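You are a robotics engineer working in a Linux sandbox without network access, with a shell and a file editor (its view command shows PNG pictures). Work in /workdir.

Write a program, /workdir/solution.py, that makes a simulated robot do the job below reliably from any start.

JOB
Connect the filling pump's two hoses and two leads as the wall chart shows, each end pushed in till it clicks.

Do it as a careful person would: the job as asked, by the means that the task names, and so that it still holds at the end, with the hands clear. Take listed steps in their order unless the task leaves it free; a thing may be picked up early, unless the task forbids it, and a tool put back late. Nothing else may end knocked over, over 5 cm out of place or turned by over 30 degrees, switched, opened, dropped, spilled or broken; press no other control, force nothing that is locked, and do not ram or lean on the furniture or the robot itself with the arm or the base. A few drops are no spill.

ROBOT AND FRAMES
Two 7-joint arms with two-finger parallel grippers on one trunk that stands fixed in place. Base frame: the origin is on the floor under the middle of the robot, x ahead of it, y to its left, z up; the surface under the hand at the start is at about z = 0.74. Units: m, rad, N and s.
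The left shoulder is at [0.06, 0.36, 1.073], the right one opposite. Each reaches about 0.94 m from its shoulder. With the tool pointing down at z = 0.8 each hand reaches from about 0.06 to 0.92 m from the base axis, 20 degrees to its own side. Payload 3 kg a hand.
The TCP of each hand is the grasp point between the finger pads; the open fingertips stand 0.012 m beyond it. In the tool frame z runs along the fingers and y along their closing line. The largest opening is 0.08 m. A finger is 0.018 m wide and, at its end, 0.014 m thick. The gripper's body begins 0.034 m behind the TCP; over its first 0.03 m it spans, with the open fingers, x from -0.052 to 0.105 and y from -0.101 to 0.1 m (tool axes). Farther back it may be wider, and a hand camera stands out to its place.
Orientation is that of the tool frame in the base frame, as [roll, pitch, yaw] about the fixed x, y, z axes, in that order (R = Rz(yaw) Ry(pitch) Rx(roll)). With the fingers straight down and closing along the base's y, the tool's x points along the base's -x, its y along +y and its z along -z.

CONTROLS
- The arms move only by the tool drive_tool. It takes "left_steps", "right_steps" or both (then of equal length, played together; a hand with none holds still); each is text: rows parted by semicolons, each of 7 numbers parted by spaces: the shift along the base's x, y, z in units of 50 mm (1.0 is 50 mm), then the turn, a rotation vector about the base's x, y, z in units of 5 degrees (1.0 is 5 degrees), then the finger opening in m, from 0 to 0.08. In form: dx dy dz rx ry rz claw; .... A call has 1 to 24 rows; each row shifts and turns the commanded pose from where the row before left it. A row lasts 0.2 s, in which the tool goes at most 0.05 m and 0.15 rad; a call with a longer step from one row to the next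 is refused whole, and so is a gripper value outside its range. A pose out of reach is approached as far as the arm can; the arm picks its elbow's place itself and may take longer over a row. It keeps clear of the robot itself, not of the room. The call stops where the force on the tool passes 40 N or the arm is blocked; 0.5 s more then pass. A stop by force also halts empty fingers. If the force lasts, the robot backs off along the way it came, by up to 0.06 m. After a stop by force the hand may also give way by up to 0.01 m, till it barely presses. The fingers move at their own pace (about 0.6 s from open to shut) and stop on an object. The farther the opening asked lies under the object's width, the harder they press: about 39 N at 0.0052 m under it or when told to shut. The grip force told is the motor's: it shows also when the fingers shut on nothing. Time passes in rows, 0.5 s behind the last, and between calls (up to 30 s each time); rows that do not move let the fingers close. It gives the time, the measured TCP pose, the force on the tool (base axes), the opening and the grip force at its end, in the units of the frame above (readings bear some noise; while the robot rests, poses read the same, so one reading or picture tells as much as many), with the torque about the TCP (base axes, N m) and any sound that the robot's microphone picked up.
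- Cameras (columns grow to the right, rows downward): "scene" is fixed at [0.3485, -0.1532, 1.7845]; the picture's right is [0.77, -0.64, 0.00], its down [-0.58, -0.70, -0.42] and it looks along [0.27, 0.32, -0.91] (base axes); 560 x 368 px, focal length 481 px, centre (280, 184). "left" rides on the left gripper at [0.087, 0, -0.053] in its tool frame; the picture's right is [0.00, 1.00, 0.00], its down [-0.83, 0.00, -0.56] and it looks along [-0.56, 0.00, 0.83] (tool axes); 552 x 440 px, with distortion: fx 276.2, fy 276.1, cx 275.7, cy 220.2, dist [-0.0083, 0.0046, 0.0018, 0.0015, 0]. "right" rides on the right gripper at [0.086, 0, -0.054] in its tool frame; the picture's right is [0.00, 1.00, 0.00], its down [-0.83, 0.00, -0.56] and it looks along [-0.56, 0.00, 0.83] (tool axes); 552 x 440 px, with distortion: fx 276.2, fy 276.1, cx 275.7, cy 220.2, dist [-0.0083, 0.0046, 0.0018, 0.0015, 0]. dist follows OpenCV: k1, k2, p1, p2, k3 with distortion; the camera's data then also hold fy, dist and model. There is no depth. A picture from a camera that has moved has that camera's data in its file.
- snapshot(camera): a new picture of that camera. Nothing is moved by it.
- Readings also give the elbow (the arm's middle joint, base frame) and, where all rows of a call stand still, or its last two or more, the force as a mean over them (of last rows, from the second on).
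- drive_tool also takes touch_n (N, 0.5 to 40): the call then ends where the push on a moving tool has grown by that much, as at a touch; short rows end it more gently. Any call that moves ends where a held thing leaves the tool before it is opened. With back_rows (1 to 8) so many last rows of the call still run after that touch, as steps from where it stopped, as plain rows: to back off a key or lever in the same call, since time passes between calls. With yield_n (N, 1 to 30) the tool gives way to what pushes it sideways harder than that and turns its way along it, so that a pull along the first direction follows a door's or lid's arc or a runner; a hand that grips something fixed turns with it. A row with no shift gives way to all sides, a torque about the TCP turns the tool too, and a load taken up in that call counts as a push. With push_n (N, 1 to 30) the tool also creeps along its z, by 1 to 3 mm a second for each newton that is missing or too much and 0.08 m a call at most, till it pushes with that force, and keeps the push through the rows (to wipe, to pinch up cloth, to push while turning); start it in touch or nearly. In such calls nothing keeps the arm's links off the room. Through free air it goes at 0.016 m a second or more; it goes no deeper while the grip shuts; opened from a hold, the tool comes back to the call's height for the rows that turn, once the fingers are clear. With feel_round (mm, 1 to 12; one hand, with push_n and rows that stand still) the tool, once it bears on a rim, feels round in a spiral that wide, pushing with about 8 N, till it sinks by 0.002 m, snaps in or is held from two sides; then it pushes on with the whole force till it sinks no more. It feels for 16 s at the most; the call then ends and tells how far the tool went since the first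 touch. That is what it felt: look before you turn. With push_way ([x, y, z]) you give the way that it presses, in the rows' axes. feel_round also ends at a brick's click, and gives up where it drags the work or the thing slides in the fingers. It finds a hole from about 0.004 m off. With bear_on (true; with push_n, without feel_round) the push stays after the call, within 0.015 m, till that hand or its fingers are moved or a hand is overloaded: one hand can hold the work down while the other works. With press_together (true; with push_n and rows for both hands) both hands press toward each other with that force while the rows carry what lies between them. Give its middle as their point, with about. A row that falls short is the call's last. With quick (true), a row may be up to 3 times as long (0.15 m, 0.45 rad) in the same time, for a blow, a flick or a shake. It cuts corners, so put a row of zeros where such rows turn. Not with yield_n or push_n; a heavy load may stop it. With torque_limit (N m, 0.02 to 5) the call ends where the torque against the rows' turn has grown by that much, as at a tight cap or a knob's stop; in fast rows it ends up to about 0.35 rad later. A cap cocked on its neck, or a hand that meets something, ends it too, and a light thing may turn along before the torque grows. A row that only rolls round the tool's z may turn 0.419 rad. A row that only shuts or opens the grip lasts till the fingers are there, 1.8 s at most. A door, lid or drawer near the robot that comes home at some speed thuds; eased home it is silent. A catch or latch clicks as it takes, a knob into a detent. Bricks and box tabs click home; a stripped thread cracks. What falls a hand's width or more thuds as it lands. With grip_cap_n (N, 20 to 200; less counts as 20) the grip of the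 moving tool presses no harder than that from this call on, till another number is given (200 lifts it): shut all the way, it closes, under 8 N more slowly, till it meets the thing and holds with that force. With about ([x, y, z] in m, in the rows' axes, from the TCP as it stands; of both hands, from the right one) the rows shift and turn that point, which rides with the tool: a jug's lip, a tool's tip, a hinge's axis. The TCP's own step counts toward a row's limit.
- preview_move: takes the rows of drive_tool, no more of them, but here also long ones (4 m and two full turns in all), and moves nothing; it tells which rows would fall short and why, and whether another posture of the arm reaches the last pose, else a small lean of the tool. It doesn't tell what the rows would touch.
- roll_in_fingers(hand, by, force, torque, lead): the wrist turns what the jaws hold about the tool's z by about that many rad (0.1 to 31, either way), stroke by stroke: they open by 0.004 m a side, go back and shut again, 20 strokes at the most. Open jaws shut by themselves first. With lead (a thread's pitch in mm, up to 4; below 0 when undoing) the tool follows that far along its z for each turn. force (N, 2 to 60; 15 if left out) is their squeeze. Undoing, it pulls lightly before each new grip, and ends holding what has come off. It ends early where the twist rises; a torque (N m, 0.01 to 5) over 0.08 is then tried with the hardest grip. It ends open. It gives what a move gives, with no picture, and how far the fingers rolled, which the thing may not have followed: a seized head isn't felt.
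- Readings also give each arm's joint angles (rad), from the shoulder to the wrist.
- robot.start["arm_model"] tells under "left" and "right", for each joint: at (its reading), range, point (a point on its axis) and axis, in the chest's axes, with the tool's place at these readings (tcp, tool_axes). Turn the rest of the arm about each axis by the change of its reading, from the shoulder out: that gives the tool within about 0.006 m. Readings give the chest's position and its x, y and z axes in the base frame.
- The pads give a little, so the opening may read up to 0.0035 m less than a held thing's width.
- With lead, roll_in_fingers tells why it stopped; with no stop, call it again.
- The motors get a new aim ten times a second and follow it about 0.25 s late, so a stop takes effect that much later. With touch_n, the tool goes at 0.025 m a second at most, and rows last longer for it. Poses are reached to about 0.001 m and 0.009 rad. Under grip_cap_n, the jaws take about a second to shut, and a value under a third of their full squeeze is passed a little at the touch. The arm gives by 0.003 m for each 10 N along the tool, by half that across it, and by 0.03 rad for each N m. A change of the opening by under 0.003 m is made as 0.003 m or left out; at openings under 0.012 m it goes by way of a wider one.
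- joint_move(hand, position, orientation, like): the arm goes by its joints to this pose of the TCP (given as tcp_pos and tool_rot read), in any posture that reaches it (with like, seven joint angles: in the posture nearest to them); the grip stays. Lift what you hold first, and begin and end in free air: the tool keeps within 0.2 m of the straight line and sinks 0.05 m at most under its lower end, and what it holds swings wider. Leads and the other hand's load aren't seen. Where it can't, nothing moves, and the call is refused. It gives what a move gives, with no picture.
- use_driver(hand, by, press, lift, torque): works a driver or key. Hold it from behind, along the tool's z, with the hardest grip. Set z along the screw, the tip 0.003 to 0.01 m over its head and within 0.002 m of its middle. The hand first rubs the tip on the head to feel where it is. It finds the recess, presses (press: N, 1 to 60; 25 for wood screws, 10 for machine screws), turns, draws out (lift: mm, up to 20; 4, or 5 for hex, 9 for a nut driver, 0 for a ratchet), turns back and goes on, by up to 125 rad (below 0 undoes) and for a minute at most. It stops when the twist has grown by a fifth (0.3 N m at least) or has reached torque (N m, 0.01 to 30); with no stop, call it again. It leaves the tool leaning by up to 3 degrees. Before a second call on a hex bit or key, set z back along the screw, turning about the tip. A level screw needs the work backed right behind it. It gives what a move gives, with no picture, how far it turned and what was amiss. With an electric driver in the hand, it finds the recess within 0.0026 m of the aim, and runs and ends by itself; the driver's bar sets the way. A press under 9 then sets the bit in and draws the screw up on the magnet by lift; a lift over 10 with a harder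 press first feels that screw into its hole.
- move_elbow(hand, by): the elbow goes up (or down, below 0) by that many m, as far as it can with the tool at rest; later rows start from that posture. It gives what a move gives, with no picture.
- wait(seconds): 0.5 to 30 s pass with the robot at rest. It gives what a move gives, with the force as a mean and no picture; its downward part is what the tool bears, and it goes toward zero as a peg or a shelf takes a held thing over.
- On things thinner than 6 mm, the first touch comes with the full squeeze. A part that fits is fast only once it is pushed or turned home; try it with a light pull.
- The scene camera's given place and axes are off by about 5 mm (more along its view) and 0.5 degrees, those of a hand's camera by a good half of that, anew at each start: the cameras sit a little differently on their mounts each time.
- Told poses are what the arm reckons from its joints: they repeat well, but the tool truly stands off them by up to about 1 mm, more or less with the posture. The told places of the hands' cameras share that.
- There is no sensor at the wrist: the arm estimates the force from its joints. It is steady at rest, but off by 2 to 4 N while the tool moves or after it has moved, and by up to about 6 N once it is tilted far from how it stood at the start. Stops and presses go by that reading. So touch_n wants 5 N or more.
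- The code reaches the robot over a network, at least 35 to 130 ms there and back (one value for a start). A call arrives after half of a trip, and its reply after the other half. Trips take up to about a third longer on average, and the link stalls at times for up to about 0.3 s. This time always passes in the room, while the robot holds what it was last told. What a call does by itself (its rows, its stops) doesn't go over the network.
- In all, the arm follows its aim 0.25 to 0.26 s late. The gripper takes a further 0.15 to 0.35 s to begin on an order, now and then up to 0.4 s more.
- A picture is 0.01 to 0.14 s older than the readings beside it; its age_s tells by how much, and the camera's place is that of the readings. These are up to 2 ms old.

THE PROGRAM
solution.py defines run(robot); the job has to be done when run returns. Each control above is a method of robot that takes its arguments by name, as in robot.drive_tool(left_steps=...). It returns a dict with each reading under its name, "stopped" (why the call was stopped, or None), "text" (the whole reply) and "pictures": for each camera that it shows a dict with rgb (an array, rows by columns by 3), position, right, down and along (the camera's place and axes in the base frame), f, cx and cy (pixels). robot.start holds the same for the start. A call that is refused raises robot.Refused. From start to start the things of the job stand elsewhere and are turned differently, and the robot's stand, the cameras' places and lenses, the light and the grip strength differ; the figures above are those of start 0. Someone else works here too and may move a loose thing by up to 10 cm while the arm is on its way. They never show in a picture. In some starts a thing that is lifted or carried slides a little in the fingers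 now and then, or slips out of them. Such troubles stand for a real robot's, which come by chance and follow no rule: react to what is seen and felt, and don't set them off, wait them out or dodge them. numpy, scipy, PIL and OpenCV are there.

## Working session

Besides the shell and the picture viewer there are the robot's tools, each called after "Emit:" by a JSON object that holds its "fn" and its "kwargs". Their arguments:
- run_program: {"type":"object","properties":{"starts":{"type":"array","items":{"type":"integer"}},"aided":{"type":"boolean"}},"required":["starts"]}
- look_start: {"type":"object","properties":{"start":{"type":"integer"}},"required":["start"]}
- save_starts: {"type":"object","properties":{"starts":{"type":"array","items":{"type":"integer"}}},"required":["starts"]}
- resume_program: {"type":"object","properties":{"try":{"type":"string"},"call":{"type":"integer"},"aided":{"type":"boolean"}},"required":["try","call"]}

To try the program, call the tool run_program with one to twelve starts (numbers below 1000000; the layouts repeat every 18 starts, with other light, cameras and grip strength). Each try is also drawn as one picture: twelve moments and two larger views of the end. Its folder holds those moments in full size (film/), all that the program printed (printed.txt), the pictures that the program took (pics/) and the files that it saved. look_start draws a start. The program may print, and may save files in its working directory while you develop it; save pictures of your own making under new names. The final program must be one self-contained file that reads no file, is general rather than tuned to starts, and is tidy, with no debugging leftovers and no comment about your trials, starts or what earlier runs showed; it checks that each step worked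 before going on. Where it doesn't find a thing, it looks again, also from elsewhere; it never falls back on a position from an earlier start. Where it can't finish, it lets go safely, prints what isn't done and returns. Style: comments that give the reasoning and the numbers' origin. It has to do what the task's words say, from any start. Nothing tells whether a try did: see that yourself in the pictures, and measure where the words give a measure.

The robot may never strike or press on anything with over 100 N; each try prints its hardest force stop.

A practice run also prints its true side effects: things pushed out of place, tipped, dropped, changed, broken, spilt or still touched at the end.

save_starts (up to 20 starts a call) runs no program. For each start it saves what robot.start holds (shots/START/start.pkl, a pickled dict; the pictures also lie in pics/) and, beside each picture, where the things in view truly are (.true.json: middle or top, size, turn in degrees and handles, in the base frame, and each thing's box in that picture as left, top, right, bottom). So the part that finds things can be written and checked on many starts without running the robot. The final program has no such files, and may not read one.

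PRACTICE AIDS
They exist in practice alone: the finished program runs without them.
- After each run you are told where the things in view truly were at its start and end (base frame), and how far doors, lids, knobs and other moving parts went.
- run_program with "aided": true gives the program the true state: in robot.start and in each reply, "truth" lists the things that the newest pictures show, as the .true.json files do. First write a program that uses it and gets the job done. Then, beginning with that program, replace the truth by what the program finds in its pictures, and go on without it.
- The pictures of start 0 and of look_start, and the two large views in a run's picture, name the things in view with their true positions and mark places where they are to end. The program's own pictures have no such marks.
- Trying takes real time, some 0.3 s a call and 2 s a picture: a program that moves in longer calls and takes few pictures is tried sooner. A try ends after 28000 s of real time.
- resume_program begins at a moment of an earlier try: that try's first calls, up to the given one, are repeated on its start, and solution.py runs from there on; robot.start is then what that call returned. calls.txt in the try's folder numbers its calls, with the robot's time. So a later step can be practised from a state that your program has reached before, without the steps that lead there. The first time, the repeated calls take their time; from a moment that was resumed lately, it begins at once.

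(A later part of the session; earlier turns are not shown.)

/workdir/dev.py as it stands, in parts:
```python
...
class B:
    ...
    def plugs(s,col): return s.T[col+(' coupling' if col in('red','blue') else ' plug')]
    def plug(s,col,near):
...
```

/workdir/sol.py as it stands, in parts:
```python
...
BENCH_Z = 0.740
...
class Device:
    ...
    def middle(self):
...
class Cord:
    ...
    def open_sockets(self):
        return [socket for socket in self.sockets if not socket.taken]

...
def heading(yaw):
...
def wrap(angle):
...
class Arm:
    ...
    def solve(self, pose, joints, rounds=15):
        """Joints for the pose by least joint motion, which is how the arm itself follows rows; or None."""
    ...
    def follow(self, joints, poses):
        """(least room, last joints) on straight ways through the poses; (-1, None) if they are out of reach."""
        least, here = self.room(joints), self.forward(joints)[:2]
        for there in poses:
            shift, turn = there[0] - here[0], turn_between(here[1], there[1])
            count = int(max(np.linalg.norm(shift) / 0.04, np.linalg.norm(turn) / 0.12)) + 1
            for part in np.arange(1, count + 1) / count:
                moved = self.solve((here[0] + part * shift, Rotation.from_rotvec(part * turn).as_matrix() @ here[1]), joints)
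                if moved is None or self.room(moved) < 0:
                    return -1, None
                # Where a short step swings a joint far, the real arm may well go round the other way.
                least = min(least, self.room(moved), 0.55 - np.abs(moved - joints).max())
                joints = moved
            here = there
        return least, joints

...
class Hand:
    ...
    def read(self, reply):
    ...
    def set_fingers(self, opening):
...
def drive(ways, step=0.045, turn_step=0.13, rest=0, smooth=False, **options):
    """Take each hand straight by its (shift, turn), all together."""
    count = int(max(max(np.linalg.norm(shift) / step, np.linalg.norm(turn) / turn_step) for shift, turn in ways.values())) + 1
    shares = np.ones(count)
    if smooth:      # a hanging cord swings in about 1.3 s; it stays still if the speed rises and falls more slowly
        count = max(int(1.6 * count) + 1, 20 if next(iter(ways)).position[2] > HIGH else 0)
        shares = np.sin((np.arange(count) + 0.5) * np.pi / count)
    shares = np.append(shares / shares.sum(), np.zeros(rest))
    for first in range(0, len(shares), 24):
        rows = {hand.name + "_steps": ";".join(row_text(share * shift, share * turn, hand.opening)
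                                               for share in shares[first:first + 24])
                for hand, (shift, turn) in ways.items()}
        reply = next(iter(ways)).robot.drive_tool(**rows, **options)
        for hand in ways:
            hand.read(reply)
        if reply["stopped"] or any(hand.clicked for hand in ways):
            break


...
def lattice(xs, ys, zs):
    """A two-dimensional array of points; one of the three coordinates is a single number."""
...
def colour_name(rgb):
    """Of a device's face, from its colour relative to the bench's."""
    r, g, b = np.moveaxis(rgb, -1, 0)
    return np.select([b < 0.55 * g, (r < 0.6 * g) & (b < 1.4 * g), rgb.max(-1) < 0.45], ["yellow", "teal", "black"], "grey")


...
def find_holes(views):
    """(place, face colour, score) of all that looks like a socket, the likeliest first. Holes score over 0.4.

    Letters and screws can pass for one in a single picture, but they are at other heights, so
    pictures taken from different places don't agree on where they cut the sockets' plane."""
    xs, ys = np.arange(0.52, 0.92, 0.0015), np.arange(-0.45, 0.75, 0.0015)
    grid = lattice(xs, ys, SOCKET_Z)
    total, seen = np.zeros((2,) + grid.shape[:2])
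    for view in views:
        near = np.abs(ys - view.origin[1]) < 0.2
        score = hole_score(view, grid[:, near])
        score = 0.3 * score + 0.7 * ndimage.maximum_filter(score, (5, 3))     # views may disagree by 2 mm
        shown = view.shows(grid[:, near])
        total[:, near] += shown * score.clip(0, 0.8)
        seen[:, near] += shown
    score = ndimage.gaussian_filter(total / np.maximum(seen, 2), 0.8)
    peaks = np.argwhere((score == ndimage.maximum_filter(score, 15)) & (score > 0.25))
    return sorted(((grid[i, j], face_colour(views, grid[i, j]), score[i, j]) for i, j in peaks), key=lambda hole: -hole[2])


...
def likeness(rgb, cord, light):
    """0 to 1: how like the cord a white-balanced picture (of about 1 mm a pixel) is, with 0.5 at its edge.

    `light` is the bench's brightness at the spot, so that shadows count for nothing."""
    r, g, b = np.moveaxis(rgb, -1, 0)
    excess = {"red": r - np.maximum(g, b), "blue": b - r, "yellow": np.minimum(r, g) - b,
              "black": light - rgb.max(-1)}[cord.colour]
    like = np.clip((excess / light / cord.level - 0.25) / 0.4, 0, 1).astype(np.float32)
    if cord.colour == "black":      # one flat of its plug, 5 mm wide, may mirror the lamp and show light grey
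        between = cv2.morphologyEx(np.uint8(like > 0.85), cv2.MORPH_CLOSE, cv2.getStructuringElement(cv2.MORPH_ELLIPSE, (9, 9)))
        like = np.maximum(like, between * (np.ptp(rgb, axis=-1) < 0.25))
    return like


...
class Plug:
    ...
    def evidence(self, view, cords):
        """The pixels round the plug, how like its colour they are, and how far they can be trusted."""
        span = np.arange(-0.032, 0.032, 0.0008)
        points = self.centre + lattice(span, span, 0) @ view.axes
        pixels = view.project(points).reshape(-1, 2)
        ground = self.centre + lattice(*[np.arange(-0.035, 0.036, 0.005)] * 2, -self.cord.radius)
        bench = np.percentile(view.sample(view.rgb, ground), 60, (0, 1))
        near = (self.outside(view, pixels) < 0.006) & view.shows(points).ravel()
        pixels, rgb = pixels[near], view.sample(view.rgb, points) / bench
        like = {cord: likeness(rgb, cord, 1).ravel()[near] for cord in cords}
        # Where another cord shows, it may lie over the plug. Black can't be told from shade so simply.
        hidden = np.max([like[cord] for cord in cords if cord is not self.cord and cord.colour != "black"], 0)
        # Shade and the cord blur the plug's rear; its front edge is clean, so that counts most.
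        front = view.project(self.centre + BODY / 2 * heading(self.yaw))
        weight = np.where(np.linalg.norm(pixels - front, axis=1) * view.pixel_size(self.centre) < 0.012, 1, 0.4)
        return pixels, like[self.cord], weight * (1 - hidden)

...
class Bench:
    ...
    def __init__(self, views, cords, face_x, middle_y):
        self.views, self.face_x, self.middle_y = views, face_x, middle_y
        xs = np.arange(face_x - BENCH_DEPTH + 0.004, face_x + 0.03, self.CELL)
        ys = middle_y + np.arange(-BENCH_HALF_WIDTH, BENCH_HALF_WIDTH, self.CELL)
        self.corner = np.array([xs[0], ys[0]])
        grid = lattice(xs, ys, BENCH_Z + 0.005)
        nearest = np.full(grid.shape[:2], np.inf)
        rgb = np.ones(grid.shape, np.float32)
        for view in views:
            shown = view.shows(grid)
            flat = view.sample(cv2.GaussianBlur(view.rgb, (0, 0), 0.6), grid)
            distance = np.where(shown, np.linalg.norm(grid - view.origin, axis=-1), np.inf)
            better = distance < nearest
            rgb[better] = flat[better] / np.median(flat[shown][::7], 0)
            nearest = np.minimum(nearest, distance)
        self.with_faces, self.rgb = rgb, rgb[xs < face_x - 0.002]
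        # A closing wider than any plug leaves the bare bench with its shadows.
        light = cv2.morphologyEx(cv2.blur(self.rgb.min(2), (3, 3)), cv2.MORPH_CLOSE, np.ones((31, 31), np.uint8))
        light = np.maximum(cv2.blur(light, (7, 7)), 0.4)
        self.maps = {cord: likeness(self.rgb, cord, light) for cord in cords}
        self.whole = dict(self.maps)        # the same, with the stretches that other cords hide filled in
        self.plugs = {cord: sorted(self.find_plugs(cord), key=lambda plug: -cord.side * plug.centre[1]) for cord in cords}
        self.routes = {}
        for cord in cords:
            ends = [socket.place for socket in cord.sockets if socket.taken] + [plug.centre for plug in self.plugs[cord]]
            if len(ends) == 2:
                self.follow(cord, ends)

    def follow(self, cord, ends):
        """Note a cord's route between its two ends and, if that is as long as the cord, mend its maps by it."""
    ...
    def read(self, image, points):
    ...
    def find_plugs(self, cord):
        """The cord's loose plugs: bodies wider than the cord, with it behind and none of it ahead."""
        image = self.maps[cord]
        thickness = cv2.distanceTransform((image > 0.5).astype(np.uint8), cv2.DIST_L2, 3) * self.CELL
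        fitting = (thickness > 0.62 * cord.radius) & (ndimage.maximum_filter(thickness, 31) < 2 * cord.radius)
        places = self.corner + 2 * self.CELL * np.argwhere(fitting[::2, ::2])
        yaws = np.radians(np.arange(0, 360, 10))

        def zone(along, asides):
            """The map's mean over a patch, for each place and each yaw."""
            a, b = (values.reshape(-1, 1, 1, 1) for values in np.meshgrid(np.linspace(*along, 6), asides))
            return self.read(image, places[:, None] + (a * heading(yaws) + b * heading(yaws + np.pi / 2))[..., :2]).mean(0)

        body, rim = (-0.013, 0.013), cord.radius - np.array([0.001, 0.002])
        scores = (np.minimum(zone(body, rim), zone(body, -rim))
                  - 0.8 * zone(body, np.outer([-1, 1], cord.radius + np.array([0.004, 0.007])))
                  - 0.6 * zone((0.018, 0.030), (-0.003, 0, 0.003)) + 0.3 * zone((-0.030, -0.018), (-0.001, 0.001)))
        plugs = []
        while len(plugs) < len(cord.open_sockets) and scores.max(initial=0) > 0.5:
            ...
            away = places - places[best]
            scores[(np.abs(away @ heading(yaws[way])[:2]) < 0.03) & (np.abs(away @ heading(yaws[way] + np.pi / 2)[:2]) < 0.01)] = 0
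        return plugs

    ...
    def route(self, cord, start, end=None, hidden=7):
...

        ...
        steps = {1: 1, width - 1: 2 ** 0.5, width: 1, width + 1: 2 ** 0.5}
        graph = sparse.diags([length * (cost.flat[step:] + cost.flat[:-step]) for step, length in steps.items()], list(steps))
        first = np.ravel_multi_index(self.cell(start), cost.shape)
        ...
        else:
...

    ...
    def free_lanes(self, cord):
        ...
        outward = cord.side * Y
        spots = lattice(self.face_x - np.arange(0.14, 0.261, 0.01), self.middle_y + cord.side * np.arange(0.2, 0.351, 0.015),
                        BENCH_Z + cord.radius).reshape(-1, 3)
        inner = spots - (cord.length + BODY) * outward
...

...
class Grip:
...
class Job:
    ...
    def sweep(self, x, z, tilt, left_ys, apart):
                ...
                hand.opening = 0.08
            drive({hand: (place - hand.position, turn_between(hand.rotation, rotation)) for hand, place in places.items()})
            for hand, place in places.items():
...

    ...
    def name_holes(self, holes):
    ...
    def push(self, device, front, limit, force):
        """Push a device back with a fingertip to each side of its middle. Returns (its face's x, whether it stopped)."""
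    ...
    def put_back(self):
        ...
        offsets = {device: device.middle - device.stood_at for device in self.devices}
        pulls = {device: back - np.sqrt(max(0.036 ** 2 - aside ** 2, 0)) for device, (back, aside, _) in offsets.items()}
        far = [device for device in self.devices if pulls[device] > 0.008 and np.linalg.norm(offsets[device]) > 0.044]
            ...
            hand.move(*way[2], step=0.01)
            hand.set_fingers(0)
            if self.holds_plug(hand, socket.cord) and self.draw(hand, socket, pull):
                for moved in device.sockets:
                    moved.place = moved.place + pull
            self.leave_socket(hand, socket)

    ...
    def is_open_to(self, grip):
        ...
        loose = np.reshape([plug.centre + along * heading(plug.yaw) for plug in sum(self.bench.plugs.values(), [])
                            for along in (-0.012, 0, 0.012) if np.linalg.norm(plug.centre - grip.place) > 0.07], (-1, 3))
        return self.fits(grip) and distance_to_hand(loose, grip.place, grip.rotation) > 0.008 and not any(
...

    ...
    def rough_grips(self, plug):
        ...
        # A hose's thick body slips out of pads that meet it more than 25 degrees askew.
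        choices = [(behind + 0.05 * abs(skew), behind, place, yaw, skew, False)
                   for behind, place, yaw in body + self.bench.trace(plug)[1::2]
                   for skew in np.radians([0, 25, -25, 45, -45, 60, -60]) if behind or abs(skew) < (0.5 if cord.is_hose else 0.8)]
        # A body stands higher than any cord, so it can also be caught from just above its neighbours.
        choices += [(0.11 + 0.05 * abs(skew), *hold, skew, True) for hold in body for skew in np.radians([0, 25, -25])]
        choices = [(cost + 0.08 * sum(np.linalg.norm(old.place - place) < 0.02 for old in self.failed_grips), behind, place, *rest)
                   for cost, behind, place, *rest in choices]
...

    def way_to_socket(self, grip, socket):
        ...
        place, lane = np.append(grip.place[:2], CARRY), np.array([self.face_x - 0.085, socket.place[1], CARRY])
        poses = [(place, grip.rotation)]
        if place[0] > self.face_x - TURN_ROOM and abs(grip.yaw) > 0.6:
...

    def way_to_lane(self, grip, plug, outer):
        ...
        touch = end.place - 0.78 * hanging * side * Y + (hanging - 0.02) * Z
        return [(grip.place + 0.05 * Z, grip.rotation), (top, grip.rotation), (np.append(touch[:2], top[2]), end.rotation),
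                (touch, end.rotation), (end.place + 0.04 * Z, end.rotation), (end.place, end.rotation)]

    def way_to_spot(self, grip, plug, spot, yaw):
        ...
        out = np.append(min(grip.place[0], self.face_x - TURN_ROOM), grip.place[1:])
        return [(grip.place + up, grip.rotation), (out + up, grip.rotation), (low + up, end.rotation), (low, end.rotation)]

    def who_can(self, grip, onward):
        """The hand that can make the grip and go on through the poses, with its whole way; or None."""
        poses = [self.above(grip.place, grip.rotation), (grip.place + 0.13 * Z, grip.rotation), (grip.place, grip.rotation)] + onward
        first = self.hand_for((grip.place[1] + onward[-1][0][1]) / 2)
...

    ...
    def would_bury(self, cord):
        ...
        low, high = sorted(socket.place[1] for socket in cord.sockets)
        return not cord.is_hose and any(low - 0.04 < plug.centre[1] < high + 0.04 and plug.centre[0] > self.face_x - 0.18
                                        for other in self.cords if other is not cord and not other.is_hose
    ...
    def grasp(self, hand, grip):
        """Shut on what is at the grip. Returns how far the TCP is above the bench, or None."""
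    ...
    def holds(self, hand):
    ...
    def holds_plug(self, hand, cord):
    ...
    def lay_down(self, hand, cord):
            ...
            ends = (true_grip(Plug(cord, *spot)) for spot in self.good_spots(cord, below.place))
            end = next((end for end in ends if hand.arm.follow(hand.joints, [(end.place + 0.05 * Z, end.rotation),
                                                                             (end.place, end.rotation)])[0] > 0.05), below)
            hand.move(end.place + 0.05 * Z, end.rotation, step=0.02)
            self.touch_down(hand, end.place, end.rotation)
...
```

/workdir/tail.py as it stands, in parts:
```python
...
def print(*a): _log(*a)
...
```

```bash
cd /workdir && cat > wrap1.py <<'EOF'
import ast
src=open('parts/sol_v7.py').read()
L=src.split('\n')
def brk(n, marker, align=None, indent=None):
    """Break line n before `marker`; continue under the character after `align` (or at `indent`)."""
    line=L[n-1]; i=line.rindex(marker)
    col = line.index(align)+len(align) if align else indent
    L[n-1]=line[:i].rstrip()+'\n'+' '*col+line[i:]
def put(n,text): L[n-1]=text
brk(210,'Rotation.from_rotvec(part','self.solve((')
brk(343,'for shift, turn in ways','int(max(')
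brk(456,'["yellow", "teal"','np.select(')
brk(482,'key=lambda hole','return sorted(')
brk(514,'cv2.getStructuringElement','cv2.morphologyEx(')
brk(616,'for cord in cords}','self.plugs = {')
put(619,"            ends = ([socket.place for socket in cord.sockets if socket.taken]\n                    + [plug.centre for plug in self.plugs[cord]])")
put(645,"        face = np.float32(colour_name(self.with_faces) == device.face_colour)\n        patches = ndimage.label(cv2.blur(face, (70, 20)) > 0.5)[0]")
put(678,"            offsets = a * heading(yaws) + b * heading(yaws + np.pi / 2)\n            return self.read(image, places[:, None] + offsets[..., :2]).mean(0)")
brk(691,'& (np.abs(away @ heading(yaws[way] + np.pi','scores[')
put(714,"        strips = place + a[..., None] * heading(yaw) + b[..., None] * heading(yaw + np.pi / 2)\n        return self.read(image, strips).max() > 0.5")
put(725,'        It is the cheapest way, a cell costing 1 in the cord\'s colour, `hidden` under another cord and 33 if bare."""')
brk(735,'list(steps))','sparse.diags(')
put(740,"            long = (pieces > 0) & (np.bincount(pieces.ravel())[pieces] > 150)       # 4 cm of lead\n            long = np.pad(long, ((0, 0), (1, 1)))")
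put(784,"        spots = lattice(self.face_x - np.arange(0.14, 0.261, 0.01),\n                        self.middle_y + cord.side * np.arange(0.2, 0.351, 0.015),")
put(896,'        """A taut cord drags a light device off the rail, or its plug comes out. Returns whether either happened."""')
brk(918,'for hand, place in places.items()})','drive({')
put(941,"            holes = [hole for hole in find_holes(views) if hole[0][0] < (self.face_x or np.inf) + 0.015]\n            places = self.name_holes(holes)")
put(957,"            on_its_face = colour == socket.device.face_colour and place[0] < self.face_x + 0.015\n            if socket.taken and score > least and on_its_face:")
put(1055,"                nearest = min(socket.place[0] for socket in device.sockets)\n                front = self.push(device, nearest, self.face_x + 0.012, force)[0]")
put(1062,'        """Push a device back, a fingertip to each side of its middle. Returns (its face\'s x, whether it stopped)."""')
put(1085,'        """From 37 degrees on the fingertips lead the hand, but near its shoulder the wrist can\'t bend so far."""')
brk(1092,'for device, (back','pulls = {')
brk(1143,'if np.linalg.norm(plug.centre',indent=28)
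brk(1179,'if behind or abs(skew)',indent=19)
brk(1182,'behind, place, *rest)','choices = [(')
put(1206,'        """Poses that lift a loose cord free and lay it along the bench with its outer plug at `outer`; or None."""')
put(1211,"        yaw = grip.yaw + wrap(side * np.pi / 2 - grip.along - grip.skew / 2)\n        end = Grip(np.append(low[:2], grip.place[2]), yaw, grip.tilt, grip.opening)")
put(1219,"        return [(grip.place + 0.05 * Z, grip.rotation), (top, grip.rotation),\n                (np.append(touch[:2], top[2]), end.rotation), (touch, end.rotation),")
assert L[1219].strip().startswith('(touch, end.rotation), ')
L[1219]=L[1219].replace('(touch, end.rotation), ','')
brk(1233,'(low + up, end.rotation)','return [')
brk(1237,'(grip.place, grip.rotation)] + onward','poses = [')
put(1267,"            from_front = np.mean([plug.centre[0] for plug in found]) - self.face_x + 0.3\n            late = 2 * (cord.misses // 3) + cord.is_hose * (0.5 + 0.5 * from_front)")
brk(1284,'and plug.centre[0] >','and any(')
put(1400,"        span = np.arange(-0.004, 0.0041, 0.001)\n        spot = np.append(grip.place[:2], BENCH_Z + cord.radius / 2) + lattice(span, span, 0)")
out='\n'.join(L)
def rep(a,b):
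    global out
    assert out.count(a)==1,a
    out=out.replace(a,b)
rep('''            hand.set_fingers(0)
        # Wider than the plug, the fingers have caught a neighbour as well.
        held = self.holds_plug(hand, cord) if grip.raised else self.grasp(hand, grip) and 0.0012 < hand.gap < 2 * cord.radius + 0.002
''','''            hand.set_fingers(0)
            held = self.holds_plug(hand, cord)
        else:       # wider than the plug, the fingers have caught a neighbour as well
            held = self.grasp(hand, grip) and self.holds(hand) and hand.gap < 2 * cord.radius + 0.002
''')
rep('''            end = next((end for end in ends if hand.arm.follow(hand.joints, [(end.place + 0.05 * Z, end.rotation),
                                                                             (end.place, end.rotation)])[0] > 0.05), below)
''','''            ways = ((end, [(end.place + 0.05 * Z, end.rotation), (end.place, end.rotation)]) for end in ends)
            end = next((end for end, way in ways if hand.arm.follow(hand.joints, way)[0] > 0.05), below)
''')
ast.parse(out)
open('sol.py','w').write(out)
EOF
python3 wrap1.py && awk 'length>120 {print FNR": "length}' sol.py; python3 - <<'EOF'
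import ast,difflib
a=ast.unparse(ast.parse(open('/workdir/parts/sol_v7.py').read())).split('\n')
b=ast.unparse(ast.parse(open('/workdir/sol.py').read())).split('\n')
for l in difflib.unified_diff(a,b,lineterm='',n=0):
    if not l.startswith('@@'): print(l[:200])
EOF
python3 -m pyflakes sol.py 2>&1 | head
```

```text
--- 
+++ 
-        patches = ndimage.label(cv2.blur(np.float32(colour_name(self.with_faces) == device.face_colour), (70, 20)) > 0.5)[0]
+        face = np.float32(colour_name(self.with_faces) == device.face_colour)
+        patches = ndimage.label(cv2.blur(face, (70, 20)) > 0.5)[0]
-            return self.read(image, places[:, None] + (a * heading(yaws) + b * heading(yaws + np.pi / 2))[..., :2]).mean(0)
+            offsets = a * heading(yaws) + b * heading(yaws + np.pi / 2)
+            return self.read(image, places[:, None] + offsets[..., :2]).mean(0)
-        return self.read(image, place + a[..., None] * heading(yaw) + b[..., None] * heading(yaw + np.pi / 2)).max() > 0.5
+        strips = place + a[..., None] * heading(yaw) + b[..., None] * heading(yaw + np.pi / 2)
+        return self.read(image, strips).max() > 0.5
-        It is the cheapest way, where a cell costs 1 in the cord's colour, `hidden` under another cord and 33 if bare."""
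+        It is the cheapest way, a cell costing 1 in the cord's colour, `hidden` under another cord and 33 if bare."""
-            long = np.pad((pieces > 0) & (np.bincount(pieces.ravel())[pieces] > 150), ((0, 0), (1, 1)))
+            long = (pieces > 0) & (np.bincount(pieces.ravel())[pieces] > 150)
+            long = np.pad(long, ((0, 0), (1, 1)))
-        """A cord that is pulled taut drags a light device off the rail, or its plug comes out. Returns whether one did."""
+        """A taut cord drags a light device off the rail, or its plug comes out. Returns whether either happened."""
-            places = self.name_holes([hole for hole in find_holes(views) if hole[0][0] < (self.face_x or np.inf) + 0.015])
+            holes = [hole for hole in find_holes(views) if hole[0][0] < (self.face_x or np.inf) + 0.015]
+            places = self.name_holes(holes)
-            if socket.taken and score > least and (colour == socket.device.face_colour) and (place[0] < self.face_x + 0.015):
+            on_its_face = colour == socket.device.face_colour and place[0] < self.face_x + 0.015
+            if socket.taken and score > least and on_its_face:
-                front = self.push(device, min((socket.place[0] for socket in device.sockets)), self.face_x + 0.012, force)[0]
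+                nearest = min((socket.place[0] for socket in device.sockets))
+                front = self.push(device, nearest, self.face_x + 0.012, force)[0]
-        """Push a device back with a fingertip to each side of its middle. Returns (its face's x, whether it stopped)."""
+        """Push a device back, a fingertip to each side of its middle. Returns (its face's x, whether it stopped)."""
-        """From 37 degrees on, the fingertips lead all else on the hand; near its shoulder the wrist can't bend so far."""
+        """From 37 degrees on the fingertips lead the hand, but near its shoulder the wrist can't bend so far."""
-        """Poses that lift a loose cord till it hangs free and lay it along the bench, its outer plug at `outer`; or None."""
+        """Poses that lift a loose cord free and lay it along the bench with its outer plug at `outer`; or None."""
-        end = Grip(np.append(low[:2], grip.place[2]), grip.yaw + wrap(side * np.pi / 2 - grip.along - grip.skew / 2), grip.tilt, grip.opening)
+        yaw = grip.yaw + wrap(side * np.pi / 2 - grip.along - grip.skew / 2)
+        end = Grip(np.append(low[:2], grip.place[2]), yaw, grip.tilt, grip.opening)
-            late = 2 * (cord.misses // 3) + cord.is_hose * (0.5 + 0.5 * (np.mean([plug.centre[0] for plug in found]) - self.face_x + 0.3))
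+            from_front = np.mean([plug.centre[0] for plug in found]) - self.face_x + 0.3
+            late = 2 * (cord.misses // 3) + cord.is_hose * (0.5 + 0.5 * from_front)
-        spot = np.append(grip.place[:2], BENCH_Z + cord.radius / 2) + lattice(*[np.arange(-0.004, 0.0041, 0.001)] * 2, 0)
+        span = np.arange(-0.004, 0.0041, 0.001)
+        spot = np.append(grip.place[:2], BENCH_Z + cord.radius / 2) + lattice(span, span, 0)
-        held = self.holds_plug(hand, cord) if grip.raised else self.grasp(hand, grip) and 0.0012 < hand.gap < 2 * cord.radius + 0.002
+            held = self.holds_plug(hand, cord)
+        else:
+            held = self.grasp(hand, grip) and self.holds(hand) and (hand.gap < 2 * cord.radius + 0.002)
-            end = next((end for end in ends if hand.arm.follow(hand.joints, [(end.place + 0.05 * Z, end.rotation), (end.place, end.rotation)])[0] > 0.05), below)
+            ways = ((end, [(end.place + 0.05 * Z, end.rotation), (end.place, end.rotation)]) for end in ends)
+            end = next((end for end, way in ways if hand.arm.follow(hand.joints, way)[0] > 0.05), below)
python3.13: No module named pyflakes
```

```bash
cd /workdir && cp sol.py solution.py && cp sol.py parts/sol_v8.py && python3 -c "import solution" && diff parts/sol_v7.py sol.py | grep '^>' | cut -c1-125 | head -90; wc -l solution.py
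```

```text
>                 moved = self.solve((here[0] + part * shift,
>                                     Rotation.from_rotvec(part * turn).as_matrix() @ here[1]), joints)
>     count = int(max(max(np.linalg.norm(shift) / step, np.linalg.norm(turn) / turn_step)
>                     for shift, turn in ways.values())) + 1
>     return np.select([b < 0.55 * g, (r < 0.6 * g) & (b < 1.4 * g), rgb.max(-1) < 0.45],
>                      ["yellow", "teal", "black"], "grey")
>     return sorted(((grid[i, j], face_colour(views, grid[i, j]), score[i, j]) for i, j in peaks),
>                   key=lambda hole: -hole[2])
>         between = cv2.morphologyEx(np.uint8(like > 0.85), cv2.MORPH_CLOSE,
>                                    cv2.getStructuringElement(cv2.MORPH_ELLIPSE, (9, 9)))
>         self.plugs = {cord: sorted(self.find_plugs(cord), key=lambda plug: -cord.side * plug.centre[1])
>                       for cord in cords}
>             ends = ([socket.place for socket in cord.sockets if socket.taken]
>                     + [plug.centre for plug in self.plugs[cord]])
>         face = np.float32(colour_name(self.with_faces) == device.face_colour)
>         patches = ndimage.label(cv2.blur(face, (70, 20)) > 0.5)[0]
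>             offsets = a * heading(yaws) + b * heading(yaws + np.pi / 2)
>             return self.read(image, places[:, None] + offsets[..., :2]).mean(0)
>             scores[(np.abs(away @ heading(yaws[way])[:2]) < 0.03)
>                    & (np.abs(away @ heading(yaws[way] + np.pi / 2)[:2]) < 0.01)] = 0
>         strips = place + a[..., None] * heading(yaw) + b[..., None] * heading(yaw + np.pi / 2)
>         return self.read(image, strips).max() > 0.5
>         It is the cheapest way, a cell costing 1 in the cord's colour, `hidden` under another cord and 33 if bare."""
>         graph = sparse.diags([length * (cost.flat[step:] + cost.flat[:-step]) for step, length in steps.items()],
>                              list(steps))
>             long = (pieces > 0) & (np.bincount(pieces.ravel())[pieces] > 150)       # 4 cm of lead
>             long = np.pad(long, ((0, 0), (1, 1)))
>         spots = lattice(self.face_x - np.arange(0.14, 0.261, 0.01),
>                         self.middle_y + cord.side * np.arange(0.2, 0.351, 0.015),
>         """A taut cord drags a light device off the rail, or its plug comes out. Returns whether either happened."""
>             drive({hand: (place - hand.position, turn_between(hand.rotation, rotation))
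>                    for hand, place in places.items()})
>             holes = [hole for hole in find_holes(views) if hole[0][0] < (self.face_x or np.inf) + 0.015]
>             places = self.name_holes(holes)
>             on_its_face = colour == socket.device.face_colour and place[0] < self.face_x + 0.015
>             if socket.taken and score > least and on_its_face:
>                 nearest = min(socket.place[0] for socket in device.sockets)
>                 front = self.push(device, nearest, self.face_x + 0.012, force)[0]
>         """Push a device back, a fingertip to each side of its middle. Returns (its face's x, whether it stopped)."""
>         """From 37 degrees on the fingertips lead the hand, but near its shoulder the wrist can't bend so far."""
>         pulls = {device: back - np.sqrt(max(0.036 ** 2 - aside ** 2, 0))
>                  for device, (back, aside, _) in offsets.items()}
>                             for along in (-0.012, 0, 0.012)
>                             if np.linalg.norm(plug.centre - grip.place) > 0.07], (-1, 3))
>                    for skew in np.radians([0, 25, -25, 45, -45, 60, -60])
>                    if behind or abs(skew) < (0.5 if cord.is_hose else 0.8)]
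>         choices = [(cost + 0.08 * sum(np.linalg.norm(old.place - place) < 0.02 for old in self.failed_grips),
>                     behind, place, *rest)
>         """Poses that lift a loose cord free and lay it along the bench with its outer plug at `outer`; or None."""
>         yaw = grip.yaw + wrap(side * np.pi / 2 - grip.along - grip.skew / 2)
>         end = Grip(np.append(low[:2], grip.place[2]), yaw, grip.tilt, grip.opening)
>         return [(grip.place + 0.05 * Z, grip.rotation), (top, grip.rotation),
>                 (np.append(touch[:2], top[2]), end.rotation), (touch, end.rotation),
>                 (end.place + 0.04 * Z, end.rotation), (end.place, end.rotation)]
>         return [(grip.place + up, grip.rotation), (out + up, grip.rotation),
>                 (low + up, end.rotation), (low, end.rotation)]
>         poses = [self.above(grip.place, grip.rotation), (grip.place + 0.13 * Z, grip.rotation),
>                  (grip.place, grip.rotation)] + onward
>             from_front = np.mean([plug.centre[0] for plug in found]) - self.face_x + 0.3
>             late = 2 * (cord.misses // 3) + cord.is_hose * (0.5 + 0.5 * from_front)
>         return not cord.is_hose and any(low - 0.04 < plug.centre[1] < high + 0.04
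>                                         and plug.centre[0] > self.face_x - 0.18
>         span = np.arange(-0.004, 0.0041, 0.001)
>         spot = np.append(grip.place[:2], BENCH_Z + cord.radius / 2) + lattice(span, span, 0)
>             held = self.holds_plug(hand, cord)
>         else:       # wider than the plug, the fingers have caught a neighbour as well
>             held = self.grasp(hand, grip) and self.holds(hand) and hand.gap < 2 * cord.radius + 0.002
>             ways = ((end, [(end.place + 0.05 * Z, end.rotation), (end.place, end.rotation)]) for end in ends)
>             end = next((end for end, way in ways if hand.arm.follow(hand.joints, way)[0] > 0.05), below)
1557 solution.py
```

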